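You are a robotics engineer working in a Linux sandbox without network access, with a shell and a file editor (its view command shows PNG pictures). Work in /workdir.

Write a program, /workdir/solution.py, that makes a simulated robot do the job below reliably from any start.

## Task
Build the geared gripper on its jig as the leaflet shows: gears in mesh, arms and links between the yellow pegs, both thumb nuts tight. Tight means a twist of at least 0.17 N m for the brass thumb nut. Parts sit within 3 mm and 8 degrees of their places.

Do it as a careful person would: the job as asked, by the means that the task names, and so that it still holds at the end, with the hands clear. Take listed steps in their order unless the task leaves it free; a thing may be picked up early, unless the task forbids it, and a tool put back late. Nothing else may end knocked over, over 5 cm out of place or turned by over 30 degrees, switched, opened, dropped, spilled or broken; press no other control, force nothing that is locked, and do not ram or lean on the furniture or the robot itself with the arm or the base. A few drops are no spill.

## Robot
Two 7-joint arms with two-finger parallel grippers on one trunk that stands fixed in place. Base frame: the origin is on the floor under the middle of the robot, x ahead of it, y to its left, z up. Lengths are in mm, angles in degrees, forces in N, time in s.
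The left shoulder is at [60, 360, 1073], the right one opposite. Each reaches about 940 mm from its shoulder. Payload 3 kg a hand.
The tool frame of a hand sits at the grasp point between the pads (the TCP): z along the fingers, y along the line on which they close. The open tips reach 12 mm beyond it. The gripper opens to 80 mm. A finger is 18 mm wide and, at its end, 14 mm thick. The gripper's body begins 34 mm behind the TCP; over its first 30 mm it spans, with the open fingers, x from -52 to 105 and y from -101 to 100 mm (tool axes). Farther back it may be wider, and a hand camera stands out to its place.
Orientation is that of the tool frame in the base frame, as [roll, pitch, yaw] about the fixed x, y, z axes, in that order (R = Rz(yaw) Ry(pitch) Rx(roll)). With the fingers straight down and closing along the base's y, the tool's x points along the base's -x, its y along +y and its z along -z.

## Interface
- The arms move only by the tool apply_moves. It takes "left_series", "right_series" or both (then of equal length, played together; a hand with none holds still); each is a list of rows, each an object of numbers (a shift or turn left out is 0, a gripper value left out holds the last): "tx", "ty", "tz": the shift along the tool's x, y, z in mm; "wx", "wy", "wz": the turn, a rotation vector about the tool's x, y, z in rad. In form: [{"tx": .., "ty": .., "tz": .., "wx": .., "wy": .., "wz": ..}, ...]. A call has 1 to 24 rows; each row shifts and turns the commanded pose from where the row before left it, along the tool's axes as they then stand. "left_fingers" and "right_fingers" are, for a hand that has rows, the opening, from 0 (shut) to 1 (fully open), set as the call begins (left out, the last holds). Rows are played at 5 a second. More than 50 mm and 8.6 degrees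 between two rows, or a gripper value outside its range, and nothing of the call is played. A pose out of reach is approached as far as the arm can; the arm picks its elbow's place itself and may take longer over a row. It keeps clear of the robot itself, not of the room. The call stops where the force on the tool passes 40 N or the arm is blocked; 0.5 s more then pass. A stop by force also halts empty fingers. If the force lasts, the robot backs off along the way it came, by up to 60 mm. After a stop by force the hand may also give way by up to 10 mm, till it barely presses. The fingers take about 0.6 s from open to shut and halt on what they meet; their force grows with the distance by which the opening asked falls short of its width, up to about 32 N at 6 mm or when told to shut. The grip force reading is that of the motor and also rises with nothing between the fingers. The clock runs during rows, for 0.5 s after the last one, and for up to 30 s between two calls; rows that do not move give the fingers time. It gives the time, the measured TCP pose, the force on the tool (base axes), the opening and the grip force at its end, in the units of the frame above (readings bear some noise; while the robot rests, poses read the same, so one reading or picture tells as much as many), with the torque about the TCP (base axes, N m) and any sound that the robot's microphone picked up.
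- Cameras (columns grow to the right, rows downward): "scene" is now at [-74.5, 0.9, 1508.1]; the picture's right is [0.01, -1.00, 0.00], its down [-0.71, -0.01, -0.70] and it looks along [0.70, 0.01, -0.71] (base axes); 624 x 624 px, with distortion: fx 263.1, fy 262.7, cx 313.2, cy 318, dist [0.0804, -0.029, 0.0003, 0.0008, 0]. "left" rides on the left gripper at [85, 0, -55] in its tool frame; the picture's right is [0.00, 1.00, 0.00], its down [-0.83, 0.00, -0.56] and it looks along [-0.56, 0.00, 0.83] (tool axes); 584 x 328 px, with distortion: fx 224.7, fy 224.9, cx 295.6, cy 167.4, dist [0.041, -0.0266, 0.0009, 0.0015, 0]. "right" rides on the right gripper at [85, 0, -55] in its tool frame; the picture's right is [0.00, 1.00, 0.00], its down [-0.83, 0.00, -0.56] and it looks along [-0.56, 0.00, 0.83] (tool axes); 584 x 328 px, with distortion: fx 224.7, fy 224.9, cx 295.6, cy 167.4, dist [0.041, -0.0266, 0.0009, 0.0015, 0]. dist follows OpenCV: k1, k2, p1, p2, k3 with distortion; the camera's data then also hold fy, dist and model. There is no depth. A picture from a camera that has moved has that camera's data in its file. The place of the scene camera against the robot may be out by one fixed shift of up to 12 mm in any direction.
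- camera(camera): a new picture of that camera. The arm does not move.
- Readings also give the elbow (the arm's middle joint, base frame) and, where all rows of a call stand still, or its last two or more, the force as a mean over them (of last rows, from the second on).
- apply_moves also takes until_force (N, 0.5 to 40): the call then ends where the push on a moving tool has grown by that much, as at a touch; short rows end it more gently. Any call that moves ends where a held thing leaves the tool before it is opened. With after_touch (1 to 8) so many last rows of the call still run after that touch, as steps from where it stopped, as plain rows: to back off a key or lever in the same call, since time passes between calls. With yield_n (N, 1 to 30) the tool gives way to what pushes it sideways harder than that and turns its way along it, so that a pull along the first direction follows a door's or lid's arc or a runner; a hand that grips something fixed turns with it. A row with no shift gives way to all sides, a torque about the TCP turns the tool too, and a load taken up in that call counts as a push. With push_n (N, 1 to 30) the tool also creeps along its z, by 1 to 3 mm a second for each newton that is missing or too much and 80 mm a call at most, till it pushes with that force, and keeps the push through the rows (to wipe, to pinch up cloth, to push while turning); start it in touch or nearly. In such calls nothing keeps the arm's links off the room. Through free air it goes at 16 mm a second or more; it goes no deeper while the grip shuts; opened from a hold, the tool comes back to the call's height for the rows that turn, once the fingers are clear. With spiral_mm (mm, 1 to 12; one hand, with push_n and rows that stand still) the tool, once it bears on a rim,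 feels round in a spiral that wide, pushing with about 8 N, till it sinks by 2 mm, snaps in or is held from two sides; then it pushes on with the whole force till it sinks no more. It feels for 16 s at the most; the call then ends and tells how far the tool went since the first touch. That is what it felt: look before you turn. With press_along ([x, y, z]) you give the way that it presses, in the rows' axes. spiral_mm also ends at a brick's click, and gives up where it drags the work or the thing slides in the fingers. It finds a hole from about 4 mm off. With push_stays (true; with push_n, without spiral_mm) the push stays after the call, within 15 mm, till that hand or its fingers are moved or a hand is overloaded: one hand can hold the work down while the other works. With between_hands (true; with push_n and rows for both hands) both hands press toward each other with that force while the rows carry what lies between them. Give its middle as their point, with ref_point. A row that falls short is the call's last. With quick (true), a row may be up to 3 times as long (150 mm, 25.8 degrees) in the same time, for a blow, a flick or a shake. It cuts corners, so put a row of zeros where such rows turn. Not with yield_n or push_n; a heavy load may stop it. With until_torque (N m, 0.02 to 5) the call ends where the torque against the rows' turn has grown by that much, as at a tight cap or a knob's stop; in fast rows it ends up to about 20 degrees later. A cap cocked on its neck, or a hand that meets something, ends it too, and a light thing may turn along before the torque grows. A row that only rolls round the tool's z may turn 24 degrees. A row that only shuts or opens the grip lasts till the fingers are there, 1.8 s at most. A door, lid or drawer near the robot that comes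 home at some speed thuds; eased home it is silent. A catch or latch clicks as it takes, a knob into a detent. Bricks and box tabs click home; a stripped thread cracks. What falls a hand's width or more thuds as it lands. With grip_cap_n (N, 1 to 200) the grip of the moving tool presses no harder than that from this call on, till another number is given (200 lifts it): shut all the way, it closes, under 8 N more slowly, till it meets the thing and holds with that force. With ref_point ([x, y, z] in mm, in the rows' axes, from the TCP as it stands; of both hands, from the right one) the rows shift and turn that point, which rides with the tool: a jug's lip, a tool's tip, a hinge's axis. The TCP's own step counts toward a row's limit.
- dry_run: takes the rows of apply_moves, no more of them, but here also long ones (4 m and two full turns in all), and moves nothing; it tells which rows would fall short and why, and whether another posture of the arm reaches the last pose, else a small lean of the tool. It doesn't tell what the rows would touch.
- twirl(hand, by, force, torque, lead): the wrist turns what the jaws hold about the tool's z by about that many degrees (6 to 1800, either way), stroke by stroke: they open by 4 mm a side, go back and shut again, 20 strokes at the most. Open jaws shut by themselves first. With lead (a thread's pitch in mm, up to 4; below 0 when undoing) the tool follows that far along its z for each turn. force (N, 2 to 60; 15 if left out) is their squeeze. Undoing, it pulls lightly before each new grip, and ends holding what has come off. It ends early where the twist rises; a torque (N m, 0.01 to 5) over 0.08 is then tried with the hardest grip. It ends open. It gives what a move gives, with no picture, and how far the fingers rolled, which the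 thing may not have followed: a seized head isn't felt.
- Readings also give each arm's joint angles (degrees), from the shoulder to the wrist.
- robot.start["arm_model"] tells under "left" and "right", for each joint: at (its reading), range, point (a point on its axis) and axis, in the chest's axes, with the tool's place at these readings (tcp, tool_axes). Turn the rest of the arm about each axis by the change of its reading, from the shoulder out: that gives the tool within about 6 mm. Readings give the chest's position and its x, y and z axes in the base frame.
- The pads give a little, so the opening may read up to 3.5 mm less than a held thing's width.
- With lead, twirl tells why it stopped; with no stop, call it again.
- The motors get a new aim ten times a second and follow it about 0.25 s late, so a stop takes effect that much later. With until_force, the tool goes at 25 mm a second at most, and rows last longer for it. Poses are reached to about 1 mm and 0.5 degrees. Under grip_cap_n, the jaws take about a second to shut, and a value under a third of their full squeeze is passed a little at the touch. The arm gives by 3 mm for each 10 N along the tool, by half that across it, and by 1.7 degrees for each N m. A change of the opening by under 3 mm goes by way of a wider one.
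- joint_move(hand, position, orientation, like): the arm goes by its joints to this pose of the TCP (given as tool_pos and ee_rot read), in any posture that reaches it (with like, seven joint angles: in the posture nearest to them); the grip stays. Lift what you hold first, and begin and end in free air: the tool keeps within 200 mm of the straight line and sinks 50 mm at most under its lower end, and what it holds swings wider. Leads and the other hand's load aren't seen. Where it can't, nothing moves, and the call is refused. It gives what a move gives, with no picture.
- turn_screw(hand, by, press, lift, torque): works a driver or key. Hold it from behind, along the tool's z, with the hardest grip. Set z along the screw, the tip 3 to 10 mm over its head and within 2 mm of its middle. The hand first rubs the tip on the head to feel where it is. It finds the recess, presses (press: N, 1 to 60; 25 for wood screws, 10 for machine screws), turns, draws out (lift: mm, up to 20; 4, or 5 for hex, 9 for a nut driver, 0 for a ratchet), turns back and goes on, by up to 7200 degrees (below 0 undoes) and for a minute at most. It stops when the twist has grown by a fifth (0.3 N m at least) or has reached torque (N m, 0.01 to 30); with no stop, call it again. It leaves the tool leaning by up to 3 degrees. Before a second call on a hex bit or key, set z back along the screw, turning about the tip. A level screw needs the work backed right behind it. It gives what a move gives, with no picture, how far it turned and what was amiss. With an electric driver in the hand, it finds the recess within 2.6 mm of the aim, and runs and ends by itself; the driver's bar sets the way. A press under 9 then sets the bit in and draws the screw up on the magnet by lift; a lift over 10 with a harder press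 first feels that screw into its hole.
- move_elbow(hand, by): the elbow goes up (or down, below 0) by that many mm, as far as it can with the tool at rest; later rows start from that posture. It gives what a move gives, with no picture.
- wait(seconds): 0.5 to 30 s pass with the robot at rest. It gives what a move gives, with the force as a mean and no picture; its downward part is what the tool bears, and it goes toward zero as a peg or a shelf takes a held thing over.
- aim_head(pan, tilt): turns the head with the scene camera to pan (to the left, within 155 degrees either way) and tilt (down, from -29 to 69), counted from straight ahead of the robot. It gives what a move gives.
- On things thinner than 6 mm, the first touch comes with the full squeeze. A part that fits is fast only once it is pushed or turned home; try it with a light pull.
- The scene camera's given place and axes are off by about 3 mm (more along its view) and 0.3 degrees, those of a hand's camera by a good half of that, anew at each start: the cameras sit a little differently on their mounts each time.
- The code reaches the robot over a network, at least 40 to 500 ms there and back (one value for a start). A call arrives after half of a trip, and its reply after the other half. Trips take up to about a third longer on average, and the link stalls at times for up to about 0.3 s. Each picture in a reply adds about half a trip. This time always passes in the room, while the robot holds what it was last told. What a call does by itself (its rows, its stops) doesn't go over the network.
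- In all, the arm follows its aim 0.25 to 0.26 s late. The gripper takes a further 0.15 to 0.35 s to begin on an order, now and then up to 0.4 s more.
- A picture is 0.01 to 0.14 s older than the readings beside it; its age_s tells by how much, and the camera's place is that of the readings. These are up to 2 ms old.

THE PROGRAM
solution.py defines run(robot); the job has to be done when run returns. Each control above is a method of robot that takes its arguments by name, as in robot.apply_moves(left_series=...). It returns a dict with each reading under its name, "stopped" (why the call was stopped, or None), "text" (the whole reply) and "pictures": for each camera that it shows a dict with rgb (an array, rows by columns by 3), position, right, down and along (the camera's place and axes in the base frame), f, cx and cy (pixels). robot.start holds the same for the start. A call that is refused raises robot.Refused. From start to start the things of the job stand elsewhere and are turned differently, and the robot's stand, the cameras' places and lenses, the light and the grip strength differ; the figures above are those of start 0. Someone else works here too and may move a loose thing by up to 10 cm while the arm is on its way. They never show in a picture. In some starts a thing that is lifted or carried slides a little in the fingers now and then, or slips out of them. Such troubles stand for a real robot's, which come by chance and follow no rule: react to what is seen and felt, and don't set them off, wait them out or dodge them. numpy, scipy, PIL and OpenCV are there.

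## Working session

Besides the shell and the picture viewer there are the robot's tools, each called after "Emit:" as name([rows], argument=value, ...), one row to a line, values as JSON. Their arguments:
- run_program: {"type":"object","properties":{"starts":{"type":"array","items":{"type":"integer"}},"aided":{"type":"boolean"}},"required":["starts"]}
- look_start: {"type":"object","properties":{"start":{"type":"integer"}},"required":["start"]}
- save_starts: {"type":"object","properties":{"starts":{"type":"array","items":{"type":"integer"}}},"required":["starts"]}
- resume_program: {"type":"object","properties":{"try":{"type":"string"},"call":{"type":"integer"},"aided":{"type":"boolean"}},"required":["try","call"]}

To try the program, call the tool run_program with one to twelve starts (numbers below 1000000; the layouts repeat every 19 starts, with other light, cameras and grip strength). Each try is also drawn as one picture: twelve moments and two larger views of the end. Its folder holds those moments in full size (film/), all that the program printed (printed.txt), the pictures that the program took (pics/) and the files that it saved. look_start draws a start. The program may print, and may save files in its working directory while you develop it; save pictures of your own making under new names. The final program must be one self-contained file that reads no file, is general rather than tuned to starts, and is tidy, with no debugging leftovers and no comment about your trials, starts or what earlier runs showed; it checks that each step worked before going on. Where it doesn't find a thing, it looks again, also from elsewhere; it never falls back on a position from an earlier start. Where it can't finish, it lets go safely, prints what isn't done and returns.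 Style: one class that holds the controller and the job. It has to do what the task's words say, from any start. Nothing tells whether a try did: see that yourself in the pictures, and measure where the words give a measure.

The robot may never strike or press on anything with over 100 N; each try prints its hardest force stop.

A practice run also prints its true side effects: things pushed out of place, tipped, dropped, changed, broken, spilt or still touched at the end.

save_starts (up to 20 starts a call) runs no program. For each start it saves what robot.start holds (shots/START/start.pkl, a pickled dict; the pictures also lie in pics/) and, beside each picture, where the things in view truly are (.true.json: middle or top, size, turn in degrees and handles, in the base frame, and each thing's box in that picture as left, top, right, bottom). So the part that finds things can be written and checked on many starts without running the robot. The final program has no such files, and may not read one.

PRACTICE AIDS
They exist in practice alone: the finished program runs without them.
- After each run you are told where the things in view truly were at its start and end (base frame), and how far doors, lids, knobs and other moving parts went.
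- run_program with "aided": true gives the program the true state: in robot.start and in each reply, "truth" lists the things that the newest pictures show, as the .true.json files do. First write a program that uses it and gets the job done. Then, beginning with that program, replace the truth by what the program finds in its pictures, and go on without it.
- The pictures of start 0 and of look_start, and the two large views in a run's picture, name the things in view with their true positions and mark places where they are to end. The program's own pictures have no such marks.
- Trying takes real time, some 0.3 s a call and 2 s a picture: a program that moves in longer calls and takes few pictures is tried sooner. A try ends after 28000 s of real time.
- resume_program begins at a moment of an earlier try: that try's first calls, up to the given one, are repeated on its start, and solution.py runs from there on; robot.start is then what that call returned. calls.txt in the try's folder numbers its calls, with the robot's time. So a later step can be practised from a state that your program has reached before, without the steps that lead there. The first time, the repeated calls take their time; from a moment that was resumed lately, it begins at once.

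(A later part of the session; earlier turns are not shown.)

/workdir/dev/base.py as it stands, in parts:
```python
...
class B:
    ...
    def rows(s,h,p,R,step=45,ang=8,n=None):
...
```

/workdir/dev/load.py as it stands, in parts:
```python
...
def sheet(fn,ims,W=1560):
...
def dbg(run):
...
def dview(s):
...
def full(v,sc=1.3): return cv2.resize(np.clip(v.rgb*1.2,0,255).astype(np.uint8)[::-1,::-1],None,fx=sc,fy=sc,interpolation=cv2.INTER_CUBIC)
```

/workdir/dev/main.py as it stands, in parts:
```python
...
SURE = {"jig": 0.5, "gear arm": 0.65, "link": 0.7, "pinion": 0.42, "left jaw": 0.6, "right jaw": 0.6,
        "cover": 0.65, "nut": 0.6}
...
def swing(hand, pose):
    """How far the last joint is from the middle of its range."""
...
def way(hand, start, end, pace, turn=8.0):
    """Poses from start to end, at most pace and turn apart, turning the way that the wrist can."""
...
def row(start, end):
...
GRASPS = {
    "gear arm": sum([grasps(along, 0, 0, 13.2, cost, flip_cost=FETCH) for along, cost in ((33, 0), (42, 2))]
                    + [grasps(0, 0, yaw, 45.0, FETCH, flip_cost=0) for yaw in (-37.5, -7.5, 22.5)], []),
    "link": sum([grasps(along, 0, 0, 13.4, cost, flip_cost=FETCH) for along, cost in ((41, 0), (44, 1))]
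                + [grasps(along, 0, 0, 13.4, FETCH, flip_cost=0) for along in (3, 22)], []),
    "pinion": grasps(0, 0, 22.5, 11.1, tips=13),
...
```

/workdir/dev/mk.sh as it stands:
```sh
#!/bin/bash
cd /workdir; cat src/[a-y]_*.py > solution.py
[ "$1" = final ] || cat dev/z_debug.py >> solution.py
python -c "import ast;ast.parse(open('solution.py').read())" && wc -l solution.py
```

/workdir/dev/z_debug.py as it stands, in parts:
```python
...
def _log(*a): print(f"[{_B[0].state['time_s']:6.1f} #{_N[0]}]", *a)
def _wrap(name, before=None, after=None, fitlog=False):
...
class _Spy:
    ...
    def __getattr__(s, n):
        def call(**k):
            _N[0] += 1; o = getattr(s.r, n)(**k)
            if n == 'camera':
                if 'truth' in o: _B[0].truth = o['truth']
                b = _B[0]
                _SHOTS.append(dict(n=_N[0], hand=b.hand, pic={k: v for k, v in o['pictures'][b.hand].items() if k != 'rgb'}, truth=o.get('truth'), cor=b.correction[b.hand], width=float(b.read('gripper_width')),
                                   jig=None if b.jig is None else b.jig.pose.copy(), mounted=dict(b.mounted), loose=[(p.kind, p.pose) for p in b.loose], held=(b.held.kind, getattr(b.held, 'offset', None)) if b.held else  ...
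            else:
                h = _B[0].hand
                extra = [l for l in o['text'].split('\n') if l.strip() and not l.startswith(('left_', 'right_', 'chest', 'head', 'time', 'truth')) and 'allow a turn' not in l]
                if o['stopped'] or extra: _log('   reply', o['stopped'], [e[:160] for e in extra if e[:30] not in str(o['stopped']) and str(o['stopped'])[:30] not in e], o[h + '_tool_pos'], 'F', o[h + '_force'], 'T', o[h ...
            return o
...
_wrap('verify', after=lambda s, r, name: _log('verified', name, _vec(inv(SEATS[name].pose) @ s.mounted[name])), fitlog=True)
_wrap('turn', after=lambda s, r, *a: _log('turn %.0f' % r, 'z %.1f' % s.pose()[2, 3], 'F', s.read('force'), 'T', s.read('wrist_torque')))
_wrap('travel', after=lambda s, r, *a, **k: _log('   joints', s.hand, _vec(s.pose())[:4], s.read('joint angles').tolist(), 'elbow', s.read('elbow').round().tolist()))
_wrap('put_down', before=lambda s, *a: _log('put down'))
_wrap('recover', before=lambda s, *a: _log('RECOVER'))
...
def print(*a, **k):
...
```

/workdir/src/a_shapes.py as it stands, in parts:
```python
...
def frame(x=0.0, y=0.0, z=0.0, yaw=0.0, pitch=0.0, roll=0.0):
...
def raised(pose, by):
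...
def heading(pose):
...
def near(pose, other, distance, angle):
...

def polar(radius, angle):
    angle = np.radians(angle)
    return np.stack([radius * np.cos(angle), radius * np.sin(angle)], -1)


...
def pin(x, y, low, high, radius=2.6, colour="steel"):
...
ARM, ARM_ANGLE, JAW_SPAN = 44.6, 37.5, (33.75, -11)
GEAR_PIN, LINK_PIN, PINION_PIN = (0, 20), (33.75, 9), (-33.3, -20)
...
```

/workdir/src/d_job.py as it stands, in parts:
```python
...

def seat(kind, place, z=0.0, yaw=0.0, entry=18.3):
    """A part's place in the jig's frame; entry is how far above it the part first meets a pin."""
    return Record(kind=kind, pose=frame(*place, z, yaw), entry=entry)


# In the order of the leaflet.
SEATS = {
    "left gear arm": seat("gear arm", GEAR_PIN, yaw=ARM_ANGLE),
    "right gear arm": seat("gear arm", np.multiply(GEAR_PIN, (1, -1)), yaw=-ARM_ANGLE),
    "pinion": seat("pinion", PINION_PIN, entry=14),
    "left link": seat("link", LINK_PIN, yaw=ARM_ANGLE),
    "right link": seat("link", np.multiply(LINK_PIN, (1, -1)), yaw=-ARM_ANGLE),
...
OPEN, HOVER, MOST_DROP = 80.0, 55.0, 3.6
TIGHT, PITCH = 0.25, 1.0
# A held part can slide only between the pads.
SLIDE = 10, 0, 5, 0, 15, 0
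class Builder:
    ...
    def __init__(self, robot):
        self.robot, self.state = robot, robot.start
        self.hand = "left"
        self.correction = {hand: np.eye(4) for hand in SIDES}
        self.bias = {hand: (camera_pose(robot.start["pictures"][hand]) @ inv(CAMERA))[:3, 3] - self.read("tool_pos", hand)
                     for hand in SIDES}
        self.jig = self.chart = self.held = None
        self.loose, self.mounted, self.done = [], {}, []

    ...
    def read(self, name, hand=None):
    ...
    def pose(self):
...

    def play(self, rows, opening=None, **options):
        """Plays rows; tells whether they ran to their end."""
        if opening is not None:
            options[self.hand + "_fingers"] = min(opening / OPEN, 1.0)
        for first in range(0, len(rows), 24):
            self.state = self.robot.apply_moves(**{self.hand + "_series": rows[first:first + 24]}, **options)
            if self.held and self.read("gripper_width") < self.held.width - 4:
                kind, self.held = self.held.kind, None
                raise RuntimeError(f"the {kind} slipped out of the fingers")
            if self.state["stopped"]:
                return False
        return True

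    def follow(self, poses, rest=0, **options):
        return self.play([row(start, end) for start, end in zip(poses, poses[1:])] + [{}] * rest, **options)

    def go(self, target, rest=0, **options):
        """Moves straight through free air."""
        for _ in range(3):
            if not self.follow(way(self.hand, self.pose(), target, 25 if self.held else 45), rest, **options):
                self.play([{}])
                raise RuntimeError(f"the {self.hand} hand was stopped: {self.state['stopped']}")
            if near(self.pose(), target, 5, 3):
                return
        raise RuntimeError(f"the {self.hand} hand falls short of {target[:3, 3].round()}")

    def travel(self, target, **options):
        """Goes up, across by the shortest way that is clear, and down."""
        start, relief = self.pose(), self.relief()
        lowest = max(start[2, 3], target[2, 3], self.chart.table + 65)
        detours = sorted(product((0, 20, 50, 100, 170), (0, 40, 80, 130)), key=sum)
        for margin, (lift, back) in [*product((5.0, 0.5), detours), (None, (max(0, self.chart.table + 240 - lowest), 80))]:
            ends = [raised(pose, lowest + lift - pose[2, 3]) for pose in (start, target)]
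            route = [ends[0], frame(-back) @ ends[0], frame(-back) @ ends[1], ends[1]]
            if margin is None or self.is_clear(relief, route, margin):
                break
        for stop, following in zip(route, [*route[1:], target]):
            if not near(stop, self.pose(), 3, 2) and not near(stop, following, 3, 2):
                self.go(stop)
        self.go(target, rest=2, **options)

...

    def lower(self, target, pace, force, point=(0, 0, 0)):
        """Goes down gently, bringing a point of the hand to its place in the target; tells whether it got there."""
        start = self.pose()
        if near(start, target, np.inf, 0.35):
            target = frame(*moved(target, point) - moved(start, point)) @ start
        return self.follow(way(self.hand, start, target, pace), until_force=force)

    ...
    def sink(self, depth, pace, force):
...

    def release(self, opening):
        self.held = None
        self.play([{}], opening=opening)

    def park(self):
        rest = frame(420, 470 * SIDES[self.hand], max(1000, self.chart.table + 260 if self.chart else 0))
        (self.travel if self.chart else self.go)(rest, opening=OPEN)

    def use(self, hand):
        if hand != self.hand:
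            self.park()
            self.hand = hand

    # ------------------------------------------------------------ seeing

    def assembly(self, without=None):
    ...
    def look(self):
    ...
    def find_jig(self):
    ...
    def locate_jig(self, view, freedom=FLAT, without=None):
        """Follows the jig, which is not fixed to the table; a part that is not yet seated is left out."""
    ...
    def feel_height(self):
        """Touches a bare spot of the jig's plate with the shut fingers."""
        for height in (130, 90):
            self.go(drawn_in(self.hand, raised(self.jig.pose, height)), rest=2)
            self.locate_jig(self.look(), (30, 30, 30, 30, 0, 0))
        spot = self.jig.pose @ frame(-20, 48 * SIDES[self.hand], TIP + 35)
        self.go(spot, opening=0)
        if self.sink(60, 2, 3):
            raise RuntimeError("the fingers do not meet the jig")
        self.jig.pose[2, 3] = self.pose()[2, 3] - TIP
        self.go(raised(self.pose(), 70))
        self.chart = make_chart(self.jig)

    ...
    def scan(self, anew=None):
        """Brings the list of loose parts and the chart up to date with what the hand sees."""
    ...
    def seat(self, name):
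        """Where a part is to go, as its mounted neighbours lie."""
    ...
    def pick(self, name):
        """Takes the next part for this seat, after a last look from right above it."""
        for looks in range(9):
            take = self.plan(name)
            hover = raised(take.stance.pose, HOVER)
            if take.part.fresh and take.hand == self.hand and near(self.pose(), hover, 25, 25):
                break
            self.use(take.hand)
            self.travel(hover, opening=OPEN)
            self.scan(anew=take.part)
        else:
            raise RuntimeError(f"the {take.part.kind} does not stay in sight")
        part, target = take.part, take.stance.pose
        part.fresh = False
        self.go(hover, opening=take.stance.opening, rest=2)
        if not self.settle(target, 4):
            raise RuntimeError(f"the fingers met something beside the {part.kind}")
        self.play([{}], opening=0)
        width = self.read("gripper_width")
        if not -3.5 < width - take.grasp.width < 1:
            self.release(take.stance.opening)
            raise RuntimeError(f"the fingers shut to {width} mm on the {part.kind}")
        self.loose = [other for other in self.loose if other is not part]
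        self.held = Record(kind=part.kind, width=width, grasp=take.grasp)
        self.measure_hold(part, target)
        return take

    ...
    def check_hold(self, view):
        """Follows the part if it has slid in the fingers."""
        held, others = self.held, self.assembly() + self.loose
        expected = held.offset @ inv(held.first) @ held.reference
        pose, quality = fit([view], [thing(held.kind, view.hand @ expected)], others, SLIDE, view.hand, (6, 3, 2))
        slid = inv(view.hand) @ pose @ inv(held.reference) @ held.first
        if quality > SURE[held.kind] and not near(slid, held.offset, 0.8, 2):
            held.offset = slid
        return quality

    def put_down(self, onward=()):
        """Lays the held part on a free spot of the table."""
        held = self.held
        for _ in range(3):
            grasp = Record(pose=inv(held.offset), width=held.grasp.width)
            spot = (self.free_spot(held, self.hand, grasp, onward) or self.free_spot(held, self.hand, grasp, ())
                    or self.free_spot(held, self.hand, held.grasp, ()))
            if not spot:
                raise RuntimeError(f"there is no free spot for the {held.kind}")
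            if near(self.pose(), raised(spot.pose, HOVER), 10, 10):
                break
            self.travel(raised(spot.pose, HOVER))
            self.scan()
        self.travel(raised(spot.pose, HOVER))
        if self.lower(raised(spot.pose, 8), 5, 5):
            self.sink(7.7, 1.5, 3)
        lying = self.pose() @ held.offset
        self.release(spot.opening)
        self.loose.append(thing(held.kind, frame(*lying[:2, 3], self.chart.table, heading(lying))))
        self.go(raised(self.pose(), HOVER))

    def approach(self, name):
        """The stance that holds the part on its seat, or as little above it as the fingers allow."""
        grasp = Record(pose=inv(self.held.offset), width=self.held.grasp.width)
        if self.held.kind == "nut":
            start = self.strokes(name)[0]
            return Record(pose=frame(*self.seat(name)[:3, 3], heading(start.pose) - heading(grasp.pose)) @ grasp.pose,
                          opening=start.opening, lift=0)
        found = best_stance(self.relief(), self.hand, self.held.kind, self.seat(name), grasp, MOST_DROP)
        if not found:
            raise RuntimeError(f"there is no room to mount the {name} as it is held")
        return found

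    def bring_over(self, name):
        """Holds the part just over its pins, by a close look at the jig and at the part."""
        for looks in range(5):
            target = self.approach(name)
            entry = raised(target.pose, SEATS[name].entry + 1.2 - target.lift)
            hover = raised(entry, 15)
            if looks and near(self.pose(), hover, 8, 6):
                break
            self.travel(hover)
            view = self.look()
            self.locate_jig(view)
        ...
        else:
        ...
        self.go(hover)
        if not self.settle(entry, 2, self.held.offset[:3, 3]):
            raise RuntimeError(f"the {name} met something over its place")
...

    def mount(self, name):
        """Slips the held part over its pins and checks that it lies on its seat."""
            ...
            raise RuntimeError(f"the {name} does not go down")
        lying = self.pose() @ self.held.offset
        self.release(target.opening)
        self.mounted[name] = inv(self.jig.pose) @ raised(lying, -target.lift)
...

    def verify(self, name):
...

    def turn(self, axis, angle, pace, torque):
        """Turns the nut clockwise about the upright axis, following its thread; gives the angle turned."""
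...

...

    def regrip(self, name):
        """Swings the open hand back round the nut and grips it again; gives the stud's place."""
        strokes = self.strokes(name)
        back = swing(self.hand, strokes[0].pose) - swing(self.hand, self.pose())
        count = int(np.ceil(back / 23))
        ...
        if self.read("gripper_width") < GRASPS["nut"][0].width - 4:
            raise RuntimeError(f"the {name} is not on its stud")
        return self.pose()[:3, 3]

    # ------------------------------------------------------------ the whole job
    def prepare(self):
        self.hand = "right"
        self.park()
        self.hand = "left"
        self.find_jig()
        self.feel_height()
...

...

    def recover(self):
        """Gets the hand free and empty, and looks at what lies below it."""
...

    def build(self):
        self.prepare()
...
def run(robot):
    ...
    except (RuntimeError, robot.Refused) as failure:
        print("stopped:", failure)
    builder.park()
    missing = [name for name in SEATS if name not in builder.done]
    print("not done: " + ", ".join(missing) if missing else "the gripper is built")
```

```bash
cd /workdir && head -45 runs/014_start2/printed.txt | cut -c1-130
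```

```text
rest (0, 0, 0) 3 cmd [0. 0. 0.] err [ 0.2 -0.1  0.2] hole [ 0.2 -0.1] rot [ 179.7   -0.1 -141.8] F [0.3, 0.1, -0.1] 
rest (0, 0, 0) 3 cmd [0. 0. 0.] err [ 0.1 -0.1  0.2] hole [ 0.1 -0.1] rot [ 179.7   -0.1 -141.8] F [-0.4, 0.1, -0.3] 
rest (0, 0, 0) 3 cmd [0. 0. 0.] err [ 0.1 -0.1  0.1] hole [ 0.1 -0.1] rot [ 179.7   -0.1 -141.8] F [0.3, -0.2, -1.1] 
up (0, 0, 14) 4 cmd [ 0.  0. 14.] err [ 0.4 -0.5  0. ] hole [ 0.45 -0.56] rot [ 179.7   -0.1 -141.7] F [0.3, 0.6, -0.4] 
down (0, 0, -2) 1 cmd [ 0.  0. 12.] err [ 0.5 -0.4  0.7] hole [ 0.55 -0.46] rot [ 179.7   -0.1 -141.7] F [-0.8, 0.3, -0.3] 
down (0, 0, -2) 1 cmd [ 0.  0. 10.] err [ 0.4 -0.5  0.2] hole [ 0.45 -0.56] rot [ 179.7   -0.1 -141.7] F [-0.7, -0.4, 0.1] 
down (0, 0, -2) 1 cmd [0. 0. 8.] err [ 0.5 -0.4  0.2] hole [ 0.55 -0.46] rot [ 179.7   -0.1 -141.7] F [0.1, -0.3, -0.9] 
down (0, 0, -2) 1 cmd [0. 0. 6.] err [ 0.3 -0.6  0.3] hole [ 0.35 -0.66] rot [ 179.7   -0.1 -141.7] F [-0.1, 0.5, -0.4] 
down (0, 0, -2) 1 cmd [0. 0. 4.] err [0.6 0.6 1.2] hole [0.65 0.54] rot [ 179.7   -0.1 -141.7] F [-0.2, -0.2, -0.6] 
down (0, 0, -2) 1 cmd [0. 0. 2.] err [ 0.1 -0.6  0.7] hole [ 0.15 -0.66] rot [ 179.7   -0.1 -141.7] F [0.5, 0.5, -0.7] 
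down (0, 0, -2) 1 cmd [0. 0. 0.] err [ 0.5 -0.6  0.6] hole [ 0.55 -0.66] rot [ 179.7   -0.1 -141.7] F [0.5, -0.3, 0.6] 
up (0, 0, 14) 4 cmd [ 0.  0. 14.] err [ 0.5 -0.6 -0.1] hole [ 0.55 -0.66] rot [ 179.7   -0.1 -141.7] F [0.6, -0.4, 0.4] 
down (0, 0, -2) 1 cmd [ 0.  0. 12.] err [-0.3  0.2  0.4] hole [-0.24  0.16] rot [ 179.7    0.  -141.7] F [0.2, -0.2, 0.0] 
down (0, 0, -2) 1 cmd [ 0.  0. 10.] err [0.8 0.6 0.1] hole [0.85 0.54] rot [ 179.7   -0.1 -141.7] F [-0.2, -0.7, -0.7] 
down (0, 0, -2) 1 cmd [0. 0. 8.] err [0.8 0.3 1.1] hole [0.85 0.24] rot [ 179.7   -0.1 -141.7] F [-0.1, 0.6, -0.4] 
down (0, 0, -2) 1 cmd [0. 0. 6.] err [1.  0.3 1. ] hole [1.05 0.24] rot [ 179.7   -0.1 -141.7] F [0.2, -0.8, -0.1] 
down (0, 0, -2) 1 cmd [0. 0. 4.] err [0.7 0.4 0.8] hole [0.75 0.34] rot [ 179.7   -0.1 -141.7] F [0.3, -0.1, -0.3] 
down (0, 0, -2) 1 cmd [0. 0. 2.] err [0.9 0.2 0.9] hole [0.95 0.14] rot [ 179.7   -0.1 -141.7] F [0.7, -0.1, -0.1] 
down (0, 0, -2) 1 cmd [0. 0. 0.] err [0.9 0.3 0.4] hole [0.95 0.24] rot [ 179.7   -0.1 -141.7] F [0.1, 0.1, 0.0] 
 up (0.5, 0, 4) 1 cmd [0.5 0.  4. ] err [0.6 0.2 0.7] hole [0.6 0.2] rot [ 179.7   -0.1 -141.8] F [-0.1, -0.7, 0.0] 
side (0, 0, -4) 2 cmd [0.5 0.  0. ] err [0.1 0.1 0.1] hole [0.15 0.04] rot [ 179.7   -0.1 -141.7] F [-0.4, 0.1, -0.5] 
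 up (0.5, 0, 4) 1 cmd [1. 0. 4.] err [1.  0.  1.5] hole [ 1.06 -0.04] rot [ 179.7    0.  -141.7] F [0.4, 0.4, -1.0] 
side (0, 0, -4) 2 cmd [1. 0. 0.] err [-0.1  0.   0.7] hole [-0.05 -0.06] rot [ 179.7   -0.1 -141.7] F [-0.7, 0.2, 0.3] 
 up (0.5, 0, 4) 1 cmd [1.5 0.  4. ] err [0.5 0.8 0.3] hole [0.55 0.74] rot [ 179.7   -0.1 -141.7] F [-0.2, -0.3, -0.1] 
side (0, 0, -4) 2 cmd [1.5 0.  0. ] err [0.3 0.5 0.3] hole [0.3 0.5] rot [ 179.7   -0.1 -141.8] F [-0.9, -0.5, -0.1] 
 up (-0.5, 0, 4) 1 cmd [1. 0. 4.] err [ 0.7 -0.1  0.3] hole [ 0.75 -0.16] rot [ 179.7   -0.1 -141.7] F [1.0, 0.3, -1.2] 
side (0, 0, -4) 2 cmd [1. 0. 0.] err [0.4 0.2 0.8] hole [0.45 0.14] rot [ 179.7   -0.1 -141.7] F [-0.5, 0.3, 0.1] 
 up (-0.5, 0, 4) 1 cmd [0.5 0.  4. ] err [-0.2  0.   0.9] hole [-0.15 -0.06] rot [ 179.7   -0.1 -141.7] F [0.5, 0.0, 0.4] 
side (0, 0, -4) 2 cmd [0.5 0.  0. ] err [-0.6 -0.2  0.7] hole [-0.55 -0.26] rot [ 179.7   -0.1 -141.7] F [-0.3, 0.1, 0.7] 
 up (-0.5, 0, 4) 1 cmd [0. 0. 4.] err [ 0.3 -0.1  0.5] hole [ 0.36 -0.14] rot [ 179.7    0.  -141.7] F [-0.3, -0.6, 0.9] 
side (0, 0, -4) 2 cmd [0. 0. 0.] err [-0.3  0.1 -0.5] hole [-0.25  0.04] rot [ 179.7   -0.1 -141.7] F [-0.1, 0.1, 0.1] 
 up (0, 0.5, 4) 1 cmd [0.  0.5 4. ] err [-0.2  0.6  0.2] hole [-0.15  0.54] rot [ 179.7   -0.1 -141.7] F [-0.2, 0.3, -1.1] 
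side (0, 0, -4) 2 cmd [0.  0.5 0. ] err [0.4 0.1 0.3] hole [0.45 0.04] rot [ 179.7   -0.1 -141.7] F [0.2, 0.0, -0.2] 
 up (0, 0.5, 4) 1 cmd [0. 1. 4.] err [ 0.8 -0.3 -0.8] hole [ 0.85 -0.36] rot [ 179.7   -0.1 -141.7] F [1.1, -1.1, -0.4] 
side (0, 0, -4) 2 cmd [0. 1. 0.] err [ 0.5 -0.4  0.3] hole [ 0.55 -0.46] rot [ 179.7   -0.1 -141.7] F [-0.7, 0.6, -0.3] 
 up (0, 0.5, 4) 1 cmd [0.  1.5 4. ] err [ 0.6 -1.   1.6] hole [ 0.66 -1.04] rot [ 179.7    0.  -141.7] F [0.4, 0.1, 0.7] 
side (0, 0, -4) 2 cmd [0.  1.5 0. ] err [0.2 0.  1. ] hole [ 0.25 -0.06] rot [ 179.7   -0.1 -141.7] F [0.6, 0.7, -1.1] 
 up (0, -0.5, 4) 1 cmd [0. 1. 4.] err [ 0.8 -0.8  0.6] hole [ 0.85 -0.86] rot [ 179.7   -0.1 -141.7] F [-0.5, 0.5, 1.0] 
side (0, 0, -4) 2 cmd [0. 1. 0.] err [ 0.4 -0.8  0. ] hole [ 0.45 -0.86] rot [ 179.7   -0.1 -141.7] F [-0.7, 0.5, 0.3] 
 up (0, -0.5, 4) 1 cmd [0.  0.5 4. ] err [ 0.7 -0.1  0.7] hole [ 0.75 -0.16] rot [ 179.7   -0.1 -141.7] F [0.1, -0.3, 0.7] 
side (0, 0, -4) 2 cmd [0.  0.5 0. ] err [0.4 0.  0.8] hole [ 0.45 -0.06] rot [ 179.7   -0.1 -141.7] F [1.1, -0.2, -0.5] 
 up (0, -0.5, 4) 1 cmd [0. 0. 4.] err [0.8 0.1 0.7] hole [0.85 0.04] rot [ 179.7   -0.1 -141.7] F [0.2, -0.6, -0.3] 
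side (0, 0, -4) 2 cmd [0. 0. 0.] err [0.6 0.3 1. ] hole [0.65 0.24] rot [ 179.7   -0.1 -141.7] F [0.5, 1.7, -0.4] 
in (0, 0, -0.5) 1 cmd [ 0.   0.  -0.5] err [0.8 0.3 0.6] hole [0.85 0.24] rot [ 179.7   -0.1 -141.7] F [0.4, -0.9, 0.6] 
in (0, 0, -0.5) 1 cmd [ 0.  0. -1.] err [0.9 0.3 1. ] hole [0.93 0.23] rot [ 179.7   -0.2 -141.7] F [0.0, 0.2, 2.5] 
```

```bash
cd /workdir/dev && cat > d4.py <<'E'
from load import *
D=dbg('013_start0')
ks=[k for k in D if k>295][:12]; print(ks)
print([t for t in D[298]['truth'] if 'cover' in t['name']])
sheet('../pics/a.png',[full(dview(D[k]),1.3) for k in (298,301,303,ks[6])])
E
python d4.py
```

```text
[298, 301, 303, 305, 307, 310, 315, 317, 319, 321, 324, 327]
[{'name': 'cover plate', 'centre': [679.0, 7.0, 763.0], 'size': [59.0, 88.0, 8.0], 'yaw': -34.0, 'tilt': 21, 'foot_top_z': [740.0, 785.0]}]
```

View /workdir/pics/a.png

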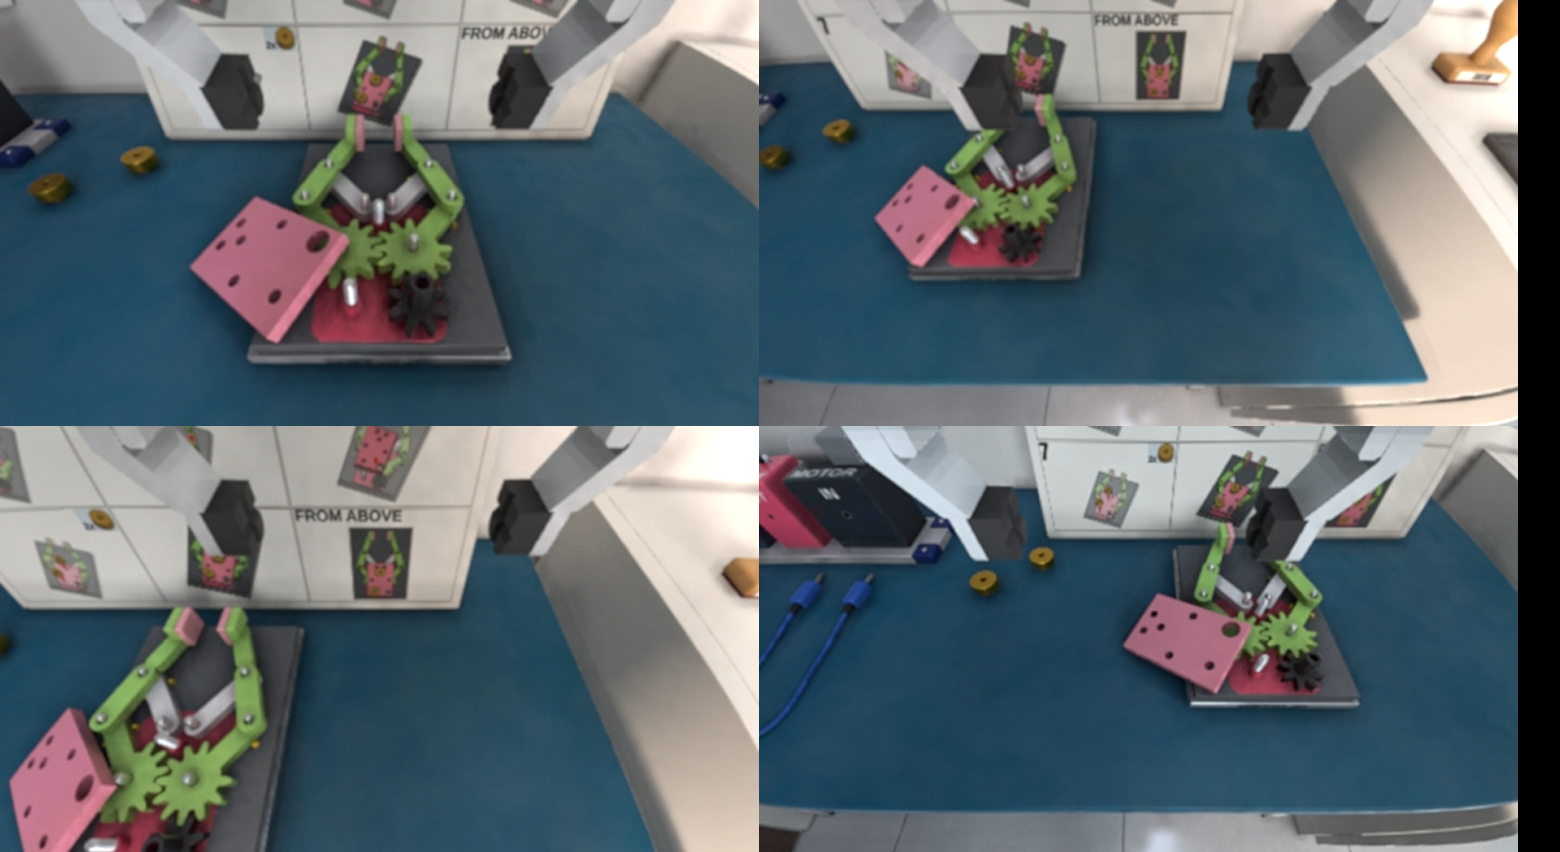

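```bash
cd /workdir && python - <<'E'
s=open('src/a_shapes.py').read()
def rep(a,b):
    global s
    assert s.count(a)==1,(s.count(a),a)
    s=s.replace(a,b)
def cut(a,b,new):
    global s
    i=s.index(a); j=s.index(b,i)
    s=s[:i]+new+s[j:]
rep('''def polar(radius, angle):''','''def between(start, end, share):
    step = inv(start) @ end
    step[:3, :3] = Rotation.from_rotvec(share * Rotation.from_matrix(step[:3, :3]).as_rotvec()).as_matrix()
    step[:3, 3] *= share
    return start @ step


def polar(radius, angle):''')
open('src/a_shapes.py','w').write(s)

s=open('src/d_job.py').read()
cut('def seat(kind','# In the order','''def seat(kind, place, z=0.0, yaw=0.0, entry=18.3, wiggle=0.6):
    """A part's place in the jig's frame; entry is how far above it the part first meets a pin."""
    return Record(kind=kind, pose=frame(*place, z, yaw), entry=entry, wiggle=wiggle)


''')
rep("GEAR_PIN, yaw=ARM_ANGLE),","GEAR_PIN, yaw=ARM_ANGLE),")
rep("np.multiply(GEAR_PIN, (1, -1)), yaw=-ARM_ANGLE),","np.multiply(GEAR_PIN, (1, -1)), yaw=-ARM_ANGLE, wiggle=1.5),")
rep("PINION_PIN, entry=14),","PINION_PIN, entry=14, wiggle=3),")
rep("TIGHT, PITCH = 0.25, 1.0\n","""TIGHT, PITCH, THREAD = 0.24, 1.0, 6.2
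# Where a part is tried that does not slip over its pins: shift, its direction, and share of the wiggle.
PROBES = [(0, 0, 0)] * 2 + [(0.6, 150 * k, (1, 0, -1)[k % 3]) for k in range(6)] \\
    + [(1.1, 30 + 150 * k, (0, 1, -1)[k % 3]) for k in range(7)]
""")
rep('''        self.hand = "left"
        self.correction''','''        self.hand = "right"
        self.correction''')
rep('''        self.jig = self.chart = self.held = None
''','''        self.aim, self.readings = self.pose(), 1
        self.jig = self.chart = self.held = None
''')
cut("    def play(self","    def travel(",'''    def play(self, rows, opening=None, **options):
        """Plays rows; tells whether they ran to their end."""
        if opening is not None:
            options[self.hand + "_fingers"] = min(opening / OPEN, 1.0)
        for first in range(0, len(rows), 24):
            self.state = self.robot.apply_moves(**{self.hand + "_series": rows[first:first + 24]}, **options)
            if self.held and self.read("gripper_width") < self.held.width - 4:
                kind, self.held, self.aim = self.held.kind, None, self.pose()
                raise RuntimeError(f"the {kind} slipped out of the fingers")
            if self.state["stopped"]:
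                return False
        return True

    def follow(self, poses, rest=0, **options):
        """Moves through poses. The joints stick, so after short moves the aim is known as a mean of readings."""
        ended = self.play([row(start, end) for start, end in zip(poses, poses[1:])] + [{}] * rest, **options)
        reached = self.pose()
        asked = poses[-1] if ended else min(poses, key=lambda pose: norm((pose - reached)[:3, 3]))
        steady = (ended or "until_force" in options) and near(poses[0], asked, 25, 5) and near(asked, reached, 3, 2)
        self.readings = min(self.readings + 1, 8) if steady else 1
        self.aim = between(asked, reached, 1 / self.readings)
        return ended

    def go(self, target, rest=0, **options):
        """Moves straight through free air."""
        for _ in range(3):
            if not self.follow(way(self.hand, self.aim, target, 25 if self.held else 45), rest, **options):
                self.play([{}])
                raise RuntimeError(f"the {self.hand} hand was stopped: {self.state['stopped']}")
            if near(self.pose(), target, 5, 3):
                return
        raise RuntimeError(f"the {self.hand} hand falls short of {target[:3, 3].round()}")

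''')
cut("    def lower(self","    def release(",'''    def lower(self, target, pace, force):
        """Moves gently, until it meets this force; tells whether it got there."""
        return self.follow(way(self.hand, self.aim, target, pace), until_force=force)

    def settle(self, target, pace):
        """Comes down on the target in stages, which steady the aim."""
        start = self.aim
        return all(self.lower(between(start, target, share), pace, 6) for share in (0.4, 0.7, 0.88, 1))

''')
rep('''        (self.travel if self.chart else self.go)(rest, opening=OPEN)

    def use(self, hand):
        if hand != self.hand:
            self.park()
            self.hand = hand
''','''        (self.travel if self.chart else self.go)(rest, opening=OPEN)
        self.state = self.robot.move_elbow(hand=self.hand, by=150)

    def use(self, hand):
        if hand != self.hand:
            self.park()
            self.hand = hand
            self.aim, self.readings = self.pose(), 1
''')
rep("        if self.sink(60, 2, 3):","        if self.lower(raised(spot, -60), 2, 3):")
rep("if quality > SURE[held.kind] and not near(slid, held.offset, 0.8, 2):","if quality > 0.7 * SURE[held.kind] and not near(slid, held.offset, 1.3, 2.5):")
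rep("            self.sink(7.7, 1.5, 3)\n","            self.lower(raised(spot.pose, 0.3), 1, 3)\n")
rep('''            return Record(pose=frame(*self.seat(name)[:3, 3], heading(start.pose) - heading(grasp.pose)) @ grasp.pose,
                          opening=start.opening, lift=0)
''','''            place = frame(*self.seat(name)[:3, 3], heading(start.pose) - heading(grasp.pose))
            return Record(pose=raised(place, THREAD) @ grasp.pose, opening=start.opening, lift=THREAD)
''')
rep("SEATS[name].entry + 1.2 - target.lift","SEATS[name].entry + 2 - target.lift")
rep("            hover = raised(entry, 15)\n","            hover = raised(entry, 14)\n")
rep("if not self.settle(entry, 2, self.held.offset[:3, 3]):","if not self.settle(entry, 2):")
cut("    def mount(self","        lying = self.pose() @ self.held.offset\n        self.release(target.opening)",'''    def insert(self, name):
        """Slips the held part over its pins, shifting it a little whenever it comes to rest on something."""
        target, offset = self.bring_over(name), self.held.offset
        for number, (shift, direction, share) in enumerate(PROBES):
            aim = target.pose @ offset @ frame(*polar(shift, direction), yaw=share * SEATS[name].wiggle) @ inv(offset)
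            if number:
                self.lower(raised(aim, self.aim[2, 3] - aim[2, 3] + 2), 2, 8)
            if self.lower(aim, 0.5, 2.5) or self.pose()[2, 3] < aim[2, 3] + 1.8:
                return target
        raise RuntimeError(f"the {name} does not go down")

    def mount(self, name):
        target = self.insert(name)
''')
cut("    def turn(self","    def regrip(",'''    def turn(self, axis, angle, **options):
        """Turns the nut clockwise about the upright axis, following its thread; gives the angle turned."""
        start, hub = self.aim, frame(*axis)
        turns = np.linspace(0, angle, int(np.ceil(angle / 6)) + 1)
        self.follow([hub @ frame(z=-PITCH * turn / 360, yaw=-turn) @ inv(hub) @ start for turn in turns], **options)
        return swing(self.hand, start) - swing(self.hand, self.pose())

    def twist(self):
        readings = []
        for _ in range(3):
            readings.append(self.read("wrist_torque")[2])
            self.play([{}])
        return np.mean(readings)

    def tighten(self, axis):
        """Turns on in small steps for as long as the nut resists; gives the twist that it bears."""
        for step in range(10):
            self.turn(axis, 2)
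            twist = self.twist()
            if twist >= TIGHT or step > 1 and twist < 0.05:
                break
        return twist

    def screw_on(self, name):
        """Sets the held nut on its stud and turns it down, stroke by stroke, until it is tight."""
        self.insert(name)
        axis, turned, tries = (self.aim @ self.held.offset)[:3, 3], 0.0, 0
        self.held, self.mounted[name] = None, SEATS[name].pose
        self.lower(raised(self.aim, -1.5), 1, 10)
        while turned < 10 * 360 and tries < 5:
            strokes = self.strokes(name)
            room = swing(self.hand, self.aim) - swing(self.hand, strokes[-1].pose)
            turned += self.turn(axis, room - 20, until_torque=0.1)
            resists = bool(self.state["stopped"])
            twist = self.tighten(axis) if resists else 0
            tries += resists
            self.release(strokes[0].opening)
            if twist >= TIGHT:
                self.verify(name)
                print(f"{name}: tight with {twist:.2f} N m after {turned / 360:.1f} turns")
                return
            axis = self.regrip(name)
        raise RuntimeError(f"the {name} does not get tight")

''')
cut("        back = swing(self.hand, strokes[0].pose)","        self.play([{}], opening=0)\n        if self.read(\"gripper_width\") < GRASPS",'''        back = swing(self.hand, strokes[0].pose) - swing(self.hand, self.aim)
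        self.follow([self.aim @ frame(yaw=turn) for turn in np.linspace(0, back, int(back / 23) + 2)], rest=1)
        self.locate_jig(self.look(), without=name)
        strokes = self.strokes(name)
        target = raised(strokes[0].pose, max(option.lift for option in strokes) - strokes[0].lift + 0.8)
        for _ in range(2):
            self.lower(target, 2, 8)
''')
rep('''            raise RuntimeError(f"the {name} is not on its stud")
        return self.pose()[:3, 3]
''','''            raise RuntimeError(f"the {name} is not on its stud")
        return self.aim[:3, 3]
''')
rep('''        self.hand = "right"
        self.park()
        self.hand = "left"
        self.find_jig()''','''        self.use("left")
        self.find_jig()''')
cut("    def recover(self","    def build(",'''    def let_go(self):
        """Gets the hand empty and up in free air."""
        if not self.held:
            self.release(self.read("gripper_width") + 6)
        self.go(raised(self.aim, max(0, self.chart.table + 85 - self.aim[2, 3])))
        if self.held:
            self.put_down()

    def recover(self):
        self.let_go()
        self.go(raised(self.aim, 40), opening=OPEN, rest=2)
        self.scan()

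''')
rep('''        print("stopped:", failure)
    builder.park()''','''        print("stopped:", failure)
    builder.let_go()
    builder.park()''')
s=s.replace("self.go(raised(self.pose(),","self.go(raised(self.aim,")
open('src/d_job.py','w').write(s)

s=open('dev/z_debug.py').read()
rep("if o['stopped'] or extra: _log('   reply', o['stopped'],","if o['stopped'] or extra: _log('   reply', 'TOUCH' if 'as much as was asked' in str(o['stopped']) else 'TORQUE' if 'torque grew' in str(o['stopped']) else o['stopped'],")
rep("_wrap('turn', after=lambda s, r, *a: _log(","_wrap('twist', after=lambda s, r: _log('twist %.3f' % r))\n_wrap('turn', after=lambda s, r, *a, **k: _log(")
rep("_wrap('put_down',","_wrap('park', after=lambda s, r: _log('   parked', s.hand, s.read('joint angles').tolist(), s.read('tool_pos').tolist()))\n_wrap('put_down',")
open('dev/z_debug.py','w').write(s)
E
dev/mk.sh
cat > dev/brief.sh <<'E'
#!/bin/bash
# brief.sh run-folder [regex]
grep -v "fit \|scan \|joints\|parked" /workdir/runs/$1/log.txt | grep -E "${2:-.}" | cut -c1-${3:-170}
E
chmod +x dev/brief.sh
```

```text
1388 solution.py
```

Emit:
run_program(starts=[2,6,9], aided=true)

```text
start 2: the program ran to its end; ended at 1229 s after 737 calls; force stops 0; side effects: none; picture: runs/015_start2/film.png
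truly, at the start (base frame, mm): gear arm middle [589.0, 175.0, 750.0], turned 64.0 degrees; straight link middle [671.0, -126.0, 750.0], turned -179.0 degrees; left jaw middle [724.0, -65.0, 751.0], turned -91.0 degrees; gear arm middle [575.0, 298.0, 750.0], turned -37.0 degrees; straight link middle [584.0, -84.0, 750.0], turned 1.0 degrees; right jaw middle [639.0, -194.0, 751.0], turned -73.0 degrees; drive pinion middle [741.0, -185.0, 753.0], turned 110.0 degrees; cover plate middle [701.0, 171.0, 744.0], turned -89.0 degrees; brass thumb nut middle [707.0, 240.0, 747.0], turned 179.0 degrees; brass thumb nut middle [752.0, 275.0, 747.0], turned 177.0 degrees; ink pad middle [600.0, -400.0, 808.0], turned -90.0 degrees; rubber stamp middle [760.0, -390.0, 839.0], turned -90.0 degrees; blue plug middle [692.0, 419.0, 746.0], turned -90.0 degrees; blue lead middle [603.0, 445.0, 743.0]; blue plug middle [692.0, 471.0, 746.0], turned -90.0 degrees; gripper leaflet middle [838.0, 40.0, 889.0], turned -90.0 degrees
truly, at the end (base frame, mm): gear arm middle [642.0, 68.0, 768.0], turned 36.0 degrees; straight link middle [682.0, 18.0, 768.0], turned -37.0 degrees; left jaw middle [704.0, 73.0, 777.0], turned -91.0 degrees; gear arm middle [641.0, 12.0, 768.0], turned -37.0 degrees; straight link middle [682.0, 62.0, 768.0], turned 36.0 degrees; right jaw middle [704.0, 7.0, 777.0], turned -90.0 degrees; drive pinion middle [597.0, 20.0, 771.0], turned 90.0 degrees; cover plate middle [629.0, 40.0, 770.0], turned -90.0 degrees; brass thumb nut middle [651.0, 40.0, 782.0], turned -129.0 degrees; brass thumb nut middle [597.0, 54.0, 782.0], turned -86.0 degrees; ink pad middle [600.0, -400.0, 808.0], turned -90.0 degrees; test card middle [580.0, -570.0, 800.0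], turned -85.0 degrees; blue lead middle [603.0, 445.0, 743.0]; red lead middle [604.0, 575.0, 743.0]; blue plug middle [692.0, 471.0, 746.0], turned -90.0 degrees; blue plug middle [692.0, 419.0, 746.0], turned -90.0 degrees
left link: there is no room to mount the left link as it is held
right jaw: the right jaw slipped out of the fingers
front nut: tight with 0.25 N m after 6.0 turns
rear nut: tight with 0.28 N m after 6.0 turns
the gripper is built

start 6: the program ran to its end; ended at 588 s after 355 calls; force stops 0; side effects: none; picture: runs/015_start6/film.png
truly, at the start (base frame, mm): gear arm middle [573.0, 119.0, 750.0], turned -12.0 degrees; straight link middle [599.0, -137.0, 750.0], turned 0.0 degrees; left jaw middle [715.0, -129.0, 751.0], turned -96.0 degrees; gear arm middle [560.0, 229.0, 750.0], turned 83.0 degrees; straight link middle [619.0, -232.0, 750.0], turned 14.0 degrees; right jaw middle [719.0, -235.0, 751.0], turned 57.0 degrees; drive pinion middle [553.0, -199.0, 753.0], turned 29.0 degrees; cover plate middle [713.0, 141.0, 744.0], turned -78.0 degrees; brass thumb nut middle [695.0, 234.0, 747.0], turned 90.0 degrees; brass thumb nut middle [765.0, 245.0, 747.0], turned 152.0 degrees; blue lead middle [603.0, 395.0, 743.0]; blue plug middle [692.0, 369.0, 746.0], turned -90.0 degrees; ink pad middle [600.0, -450.0, 808.0], turned -90.0 degrees; blue plug middle [692.0, 421.0, 746.0], turned -90.0 degrees; rubber stamp middle [760.0, -440.0, 839.0], turned -90.0 degrees; gripper jig middle [667.0, -10.0, 762.0], turned -90.0 degrees
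truly, at the end (base frame, mm): gear arm middle [643.0, 19.0, 768.0], turned 38.0 degrees; straight link middle [684.0, 12.0, 768.0], turned 36.0 degrees; left jaw middle [715.0, -129.0, 751.0], turned -96.0 degrees; gear arm middle [643.0, -39.0, 768.0], turned -39.0 degrees; straight link middle [619.0, -232.0, 750.0], turned 14.0 degrees; right jaw middle [719.0, -235.0, 751.0], turned 57.0 degrees; drive pinion middle [598.0, -31.0, 771.0], turned 50.0 degrees; cover plate middle [713.0, 141.0, 744.0], turned -78.0 degrees; brass thumb nut middle [695.0, 234.0, 747.0], turned 90.0 degrees; brass thumb nut middle [765.0, 245.0, 747.0], turned 152.0 degrees; ink pad middle [600.0, -450.0, 808.0], turned -90.0 degrees; test card middle [580.0, -620.0, 800.0], turned -85.0 degrees; red lead middle [604.0, 525.0, 743.0]; blue lead middle [603.0, 395.0, 743.0]; red plug middle [690.0, 499.0, 746.0], turned -90.0 degrees; blue plug middle [692.0, 421.0, 746.0], turned -90.0 degrees
right gear arm: there is no room to mount the right gear arm as it is held
pinion: the pinion does not go down
pinion: the pinion does not go down
right link: no hand has room to take the link
right link: no hand has room to take the link
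right link: no hand has room to take the link
right link: no hand has room to take the link
right link: no hand has room to take the link
right link: no hand has room to take the link
not done: right link, left jaw, right jaw, cover, front nut, rear nut

start 9: the program ran to its end; ended at 220 s after 152 calls; force stops 0; side effects: none; picture: runs/015_start9/film.png
truly, at the start (base frame, mm): gear arm middle [565.0, 184.0, 750.0], turned -4.0 degrees; straight link middle [721.0, -49.0, 750.0], turned 3.0 degrees; left jaw middle [706.0, -157.0, 751.0], turned 160.0 degrees; gear arm middle [601.0, 294.0, 750.0], turned -25.0 degrees; straight link middle [636.0, -70.0, 750.0], turned -17.0 degrees; right jaw middle [557.0, -196.0, 751.0], turned -39.0 degrees; drive pinion middle [800.0, -221.0, 753.0], turned -157.0 degrees; cover plate middle [710.0, 157.0, 744.0], turned -84.0 degrees; brass thumb nut middle [707.0, 272.0, 747.0], turned 100.0 degrees; brass thumb nut middle [749.0, 322.0, 747.0], turned -158.0 degrees; ink pad middle [600.0, -400.0, 808.0], turned -90.0 degrees; blue plug middle [692.0, 419.0, 746.0], turned -90.0 degrees; blue lead middle [603.0, 445.0, 743.0]; rubber stamp middle [760.0, -390.0, 839.0], turned -90.0 degrees; gripper jig middle [667.0, 40.0, 762.0], turned -90.0 degrees; blue plug middle [692.0, 471.0, 746.0], turned -90.0 degrees
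truly, at the end (base frame, mm): gear arm middle [644.0, 69.0, 768.0], turned 37.0 degrees; straight link middle [721.0, -49.0, 750.0], turned 3.0 degrees; left jaw middle [706.0, -157.0, 751.0], turned 160.0 degrees; gear arm middle [643.0, 11.0, 768.0], turned -38.0 degrees; straight link middle [636.0, -70.0, 750.0], turned -17.0 degrees; right jaw middle [557.0, -196.0, 751.0], turned -39.0 degrees; drive pinion middle [800.0, -221.0, 753.0], turned -157.0 degrees; cover plate middle [710.0, 157.0, 744.0], turned -84.0 degrees; brass thumb nut middle [707.0, 272.0, 747.0], turned 100.0 degrees; brass thumb nut middle [749.0, 322.0, 747.0], turned -158.0 degrees; ink pad middle [600.0, -400.0, 808.0], turned -90.0 degrees; test card middle [580.0, -570.0, 800.0], turned -85.0 degrees; blue lead middle [603.0, 445.0, 743.0]; red lead middle [604.0, 575.0, 743.0]; blue plug middle [692.0, 471.0, 746.0], turned -90.0 degrees; blue plug middle [692.0, 419.0, 746.0], turned -90.0 degrees
pinion: no hand has room to take the pinion
pinion: no hand has room to take the pinion
pinion: no hand has room to take the pinion
pinion: no hand has room to take the pinion
pinion: no hand has room to take the pinion
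pinion: no hand has room to take the pinion
not done: pinion, left link, right link, left jaw, right jaw, cover, front nut, rear nut
```

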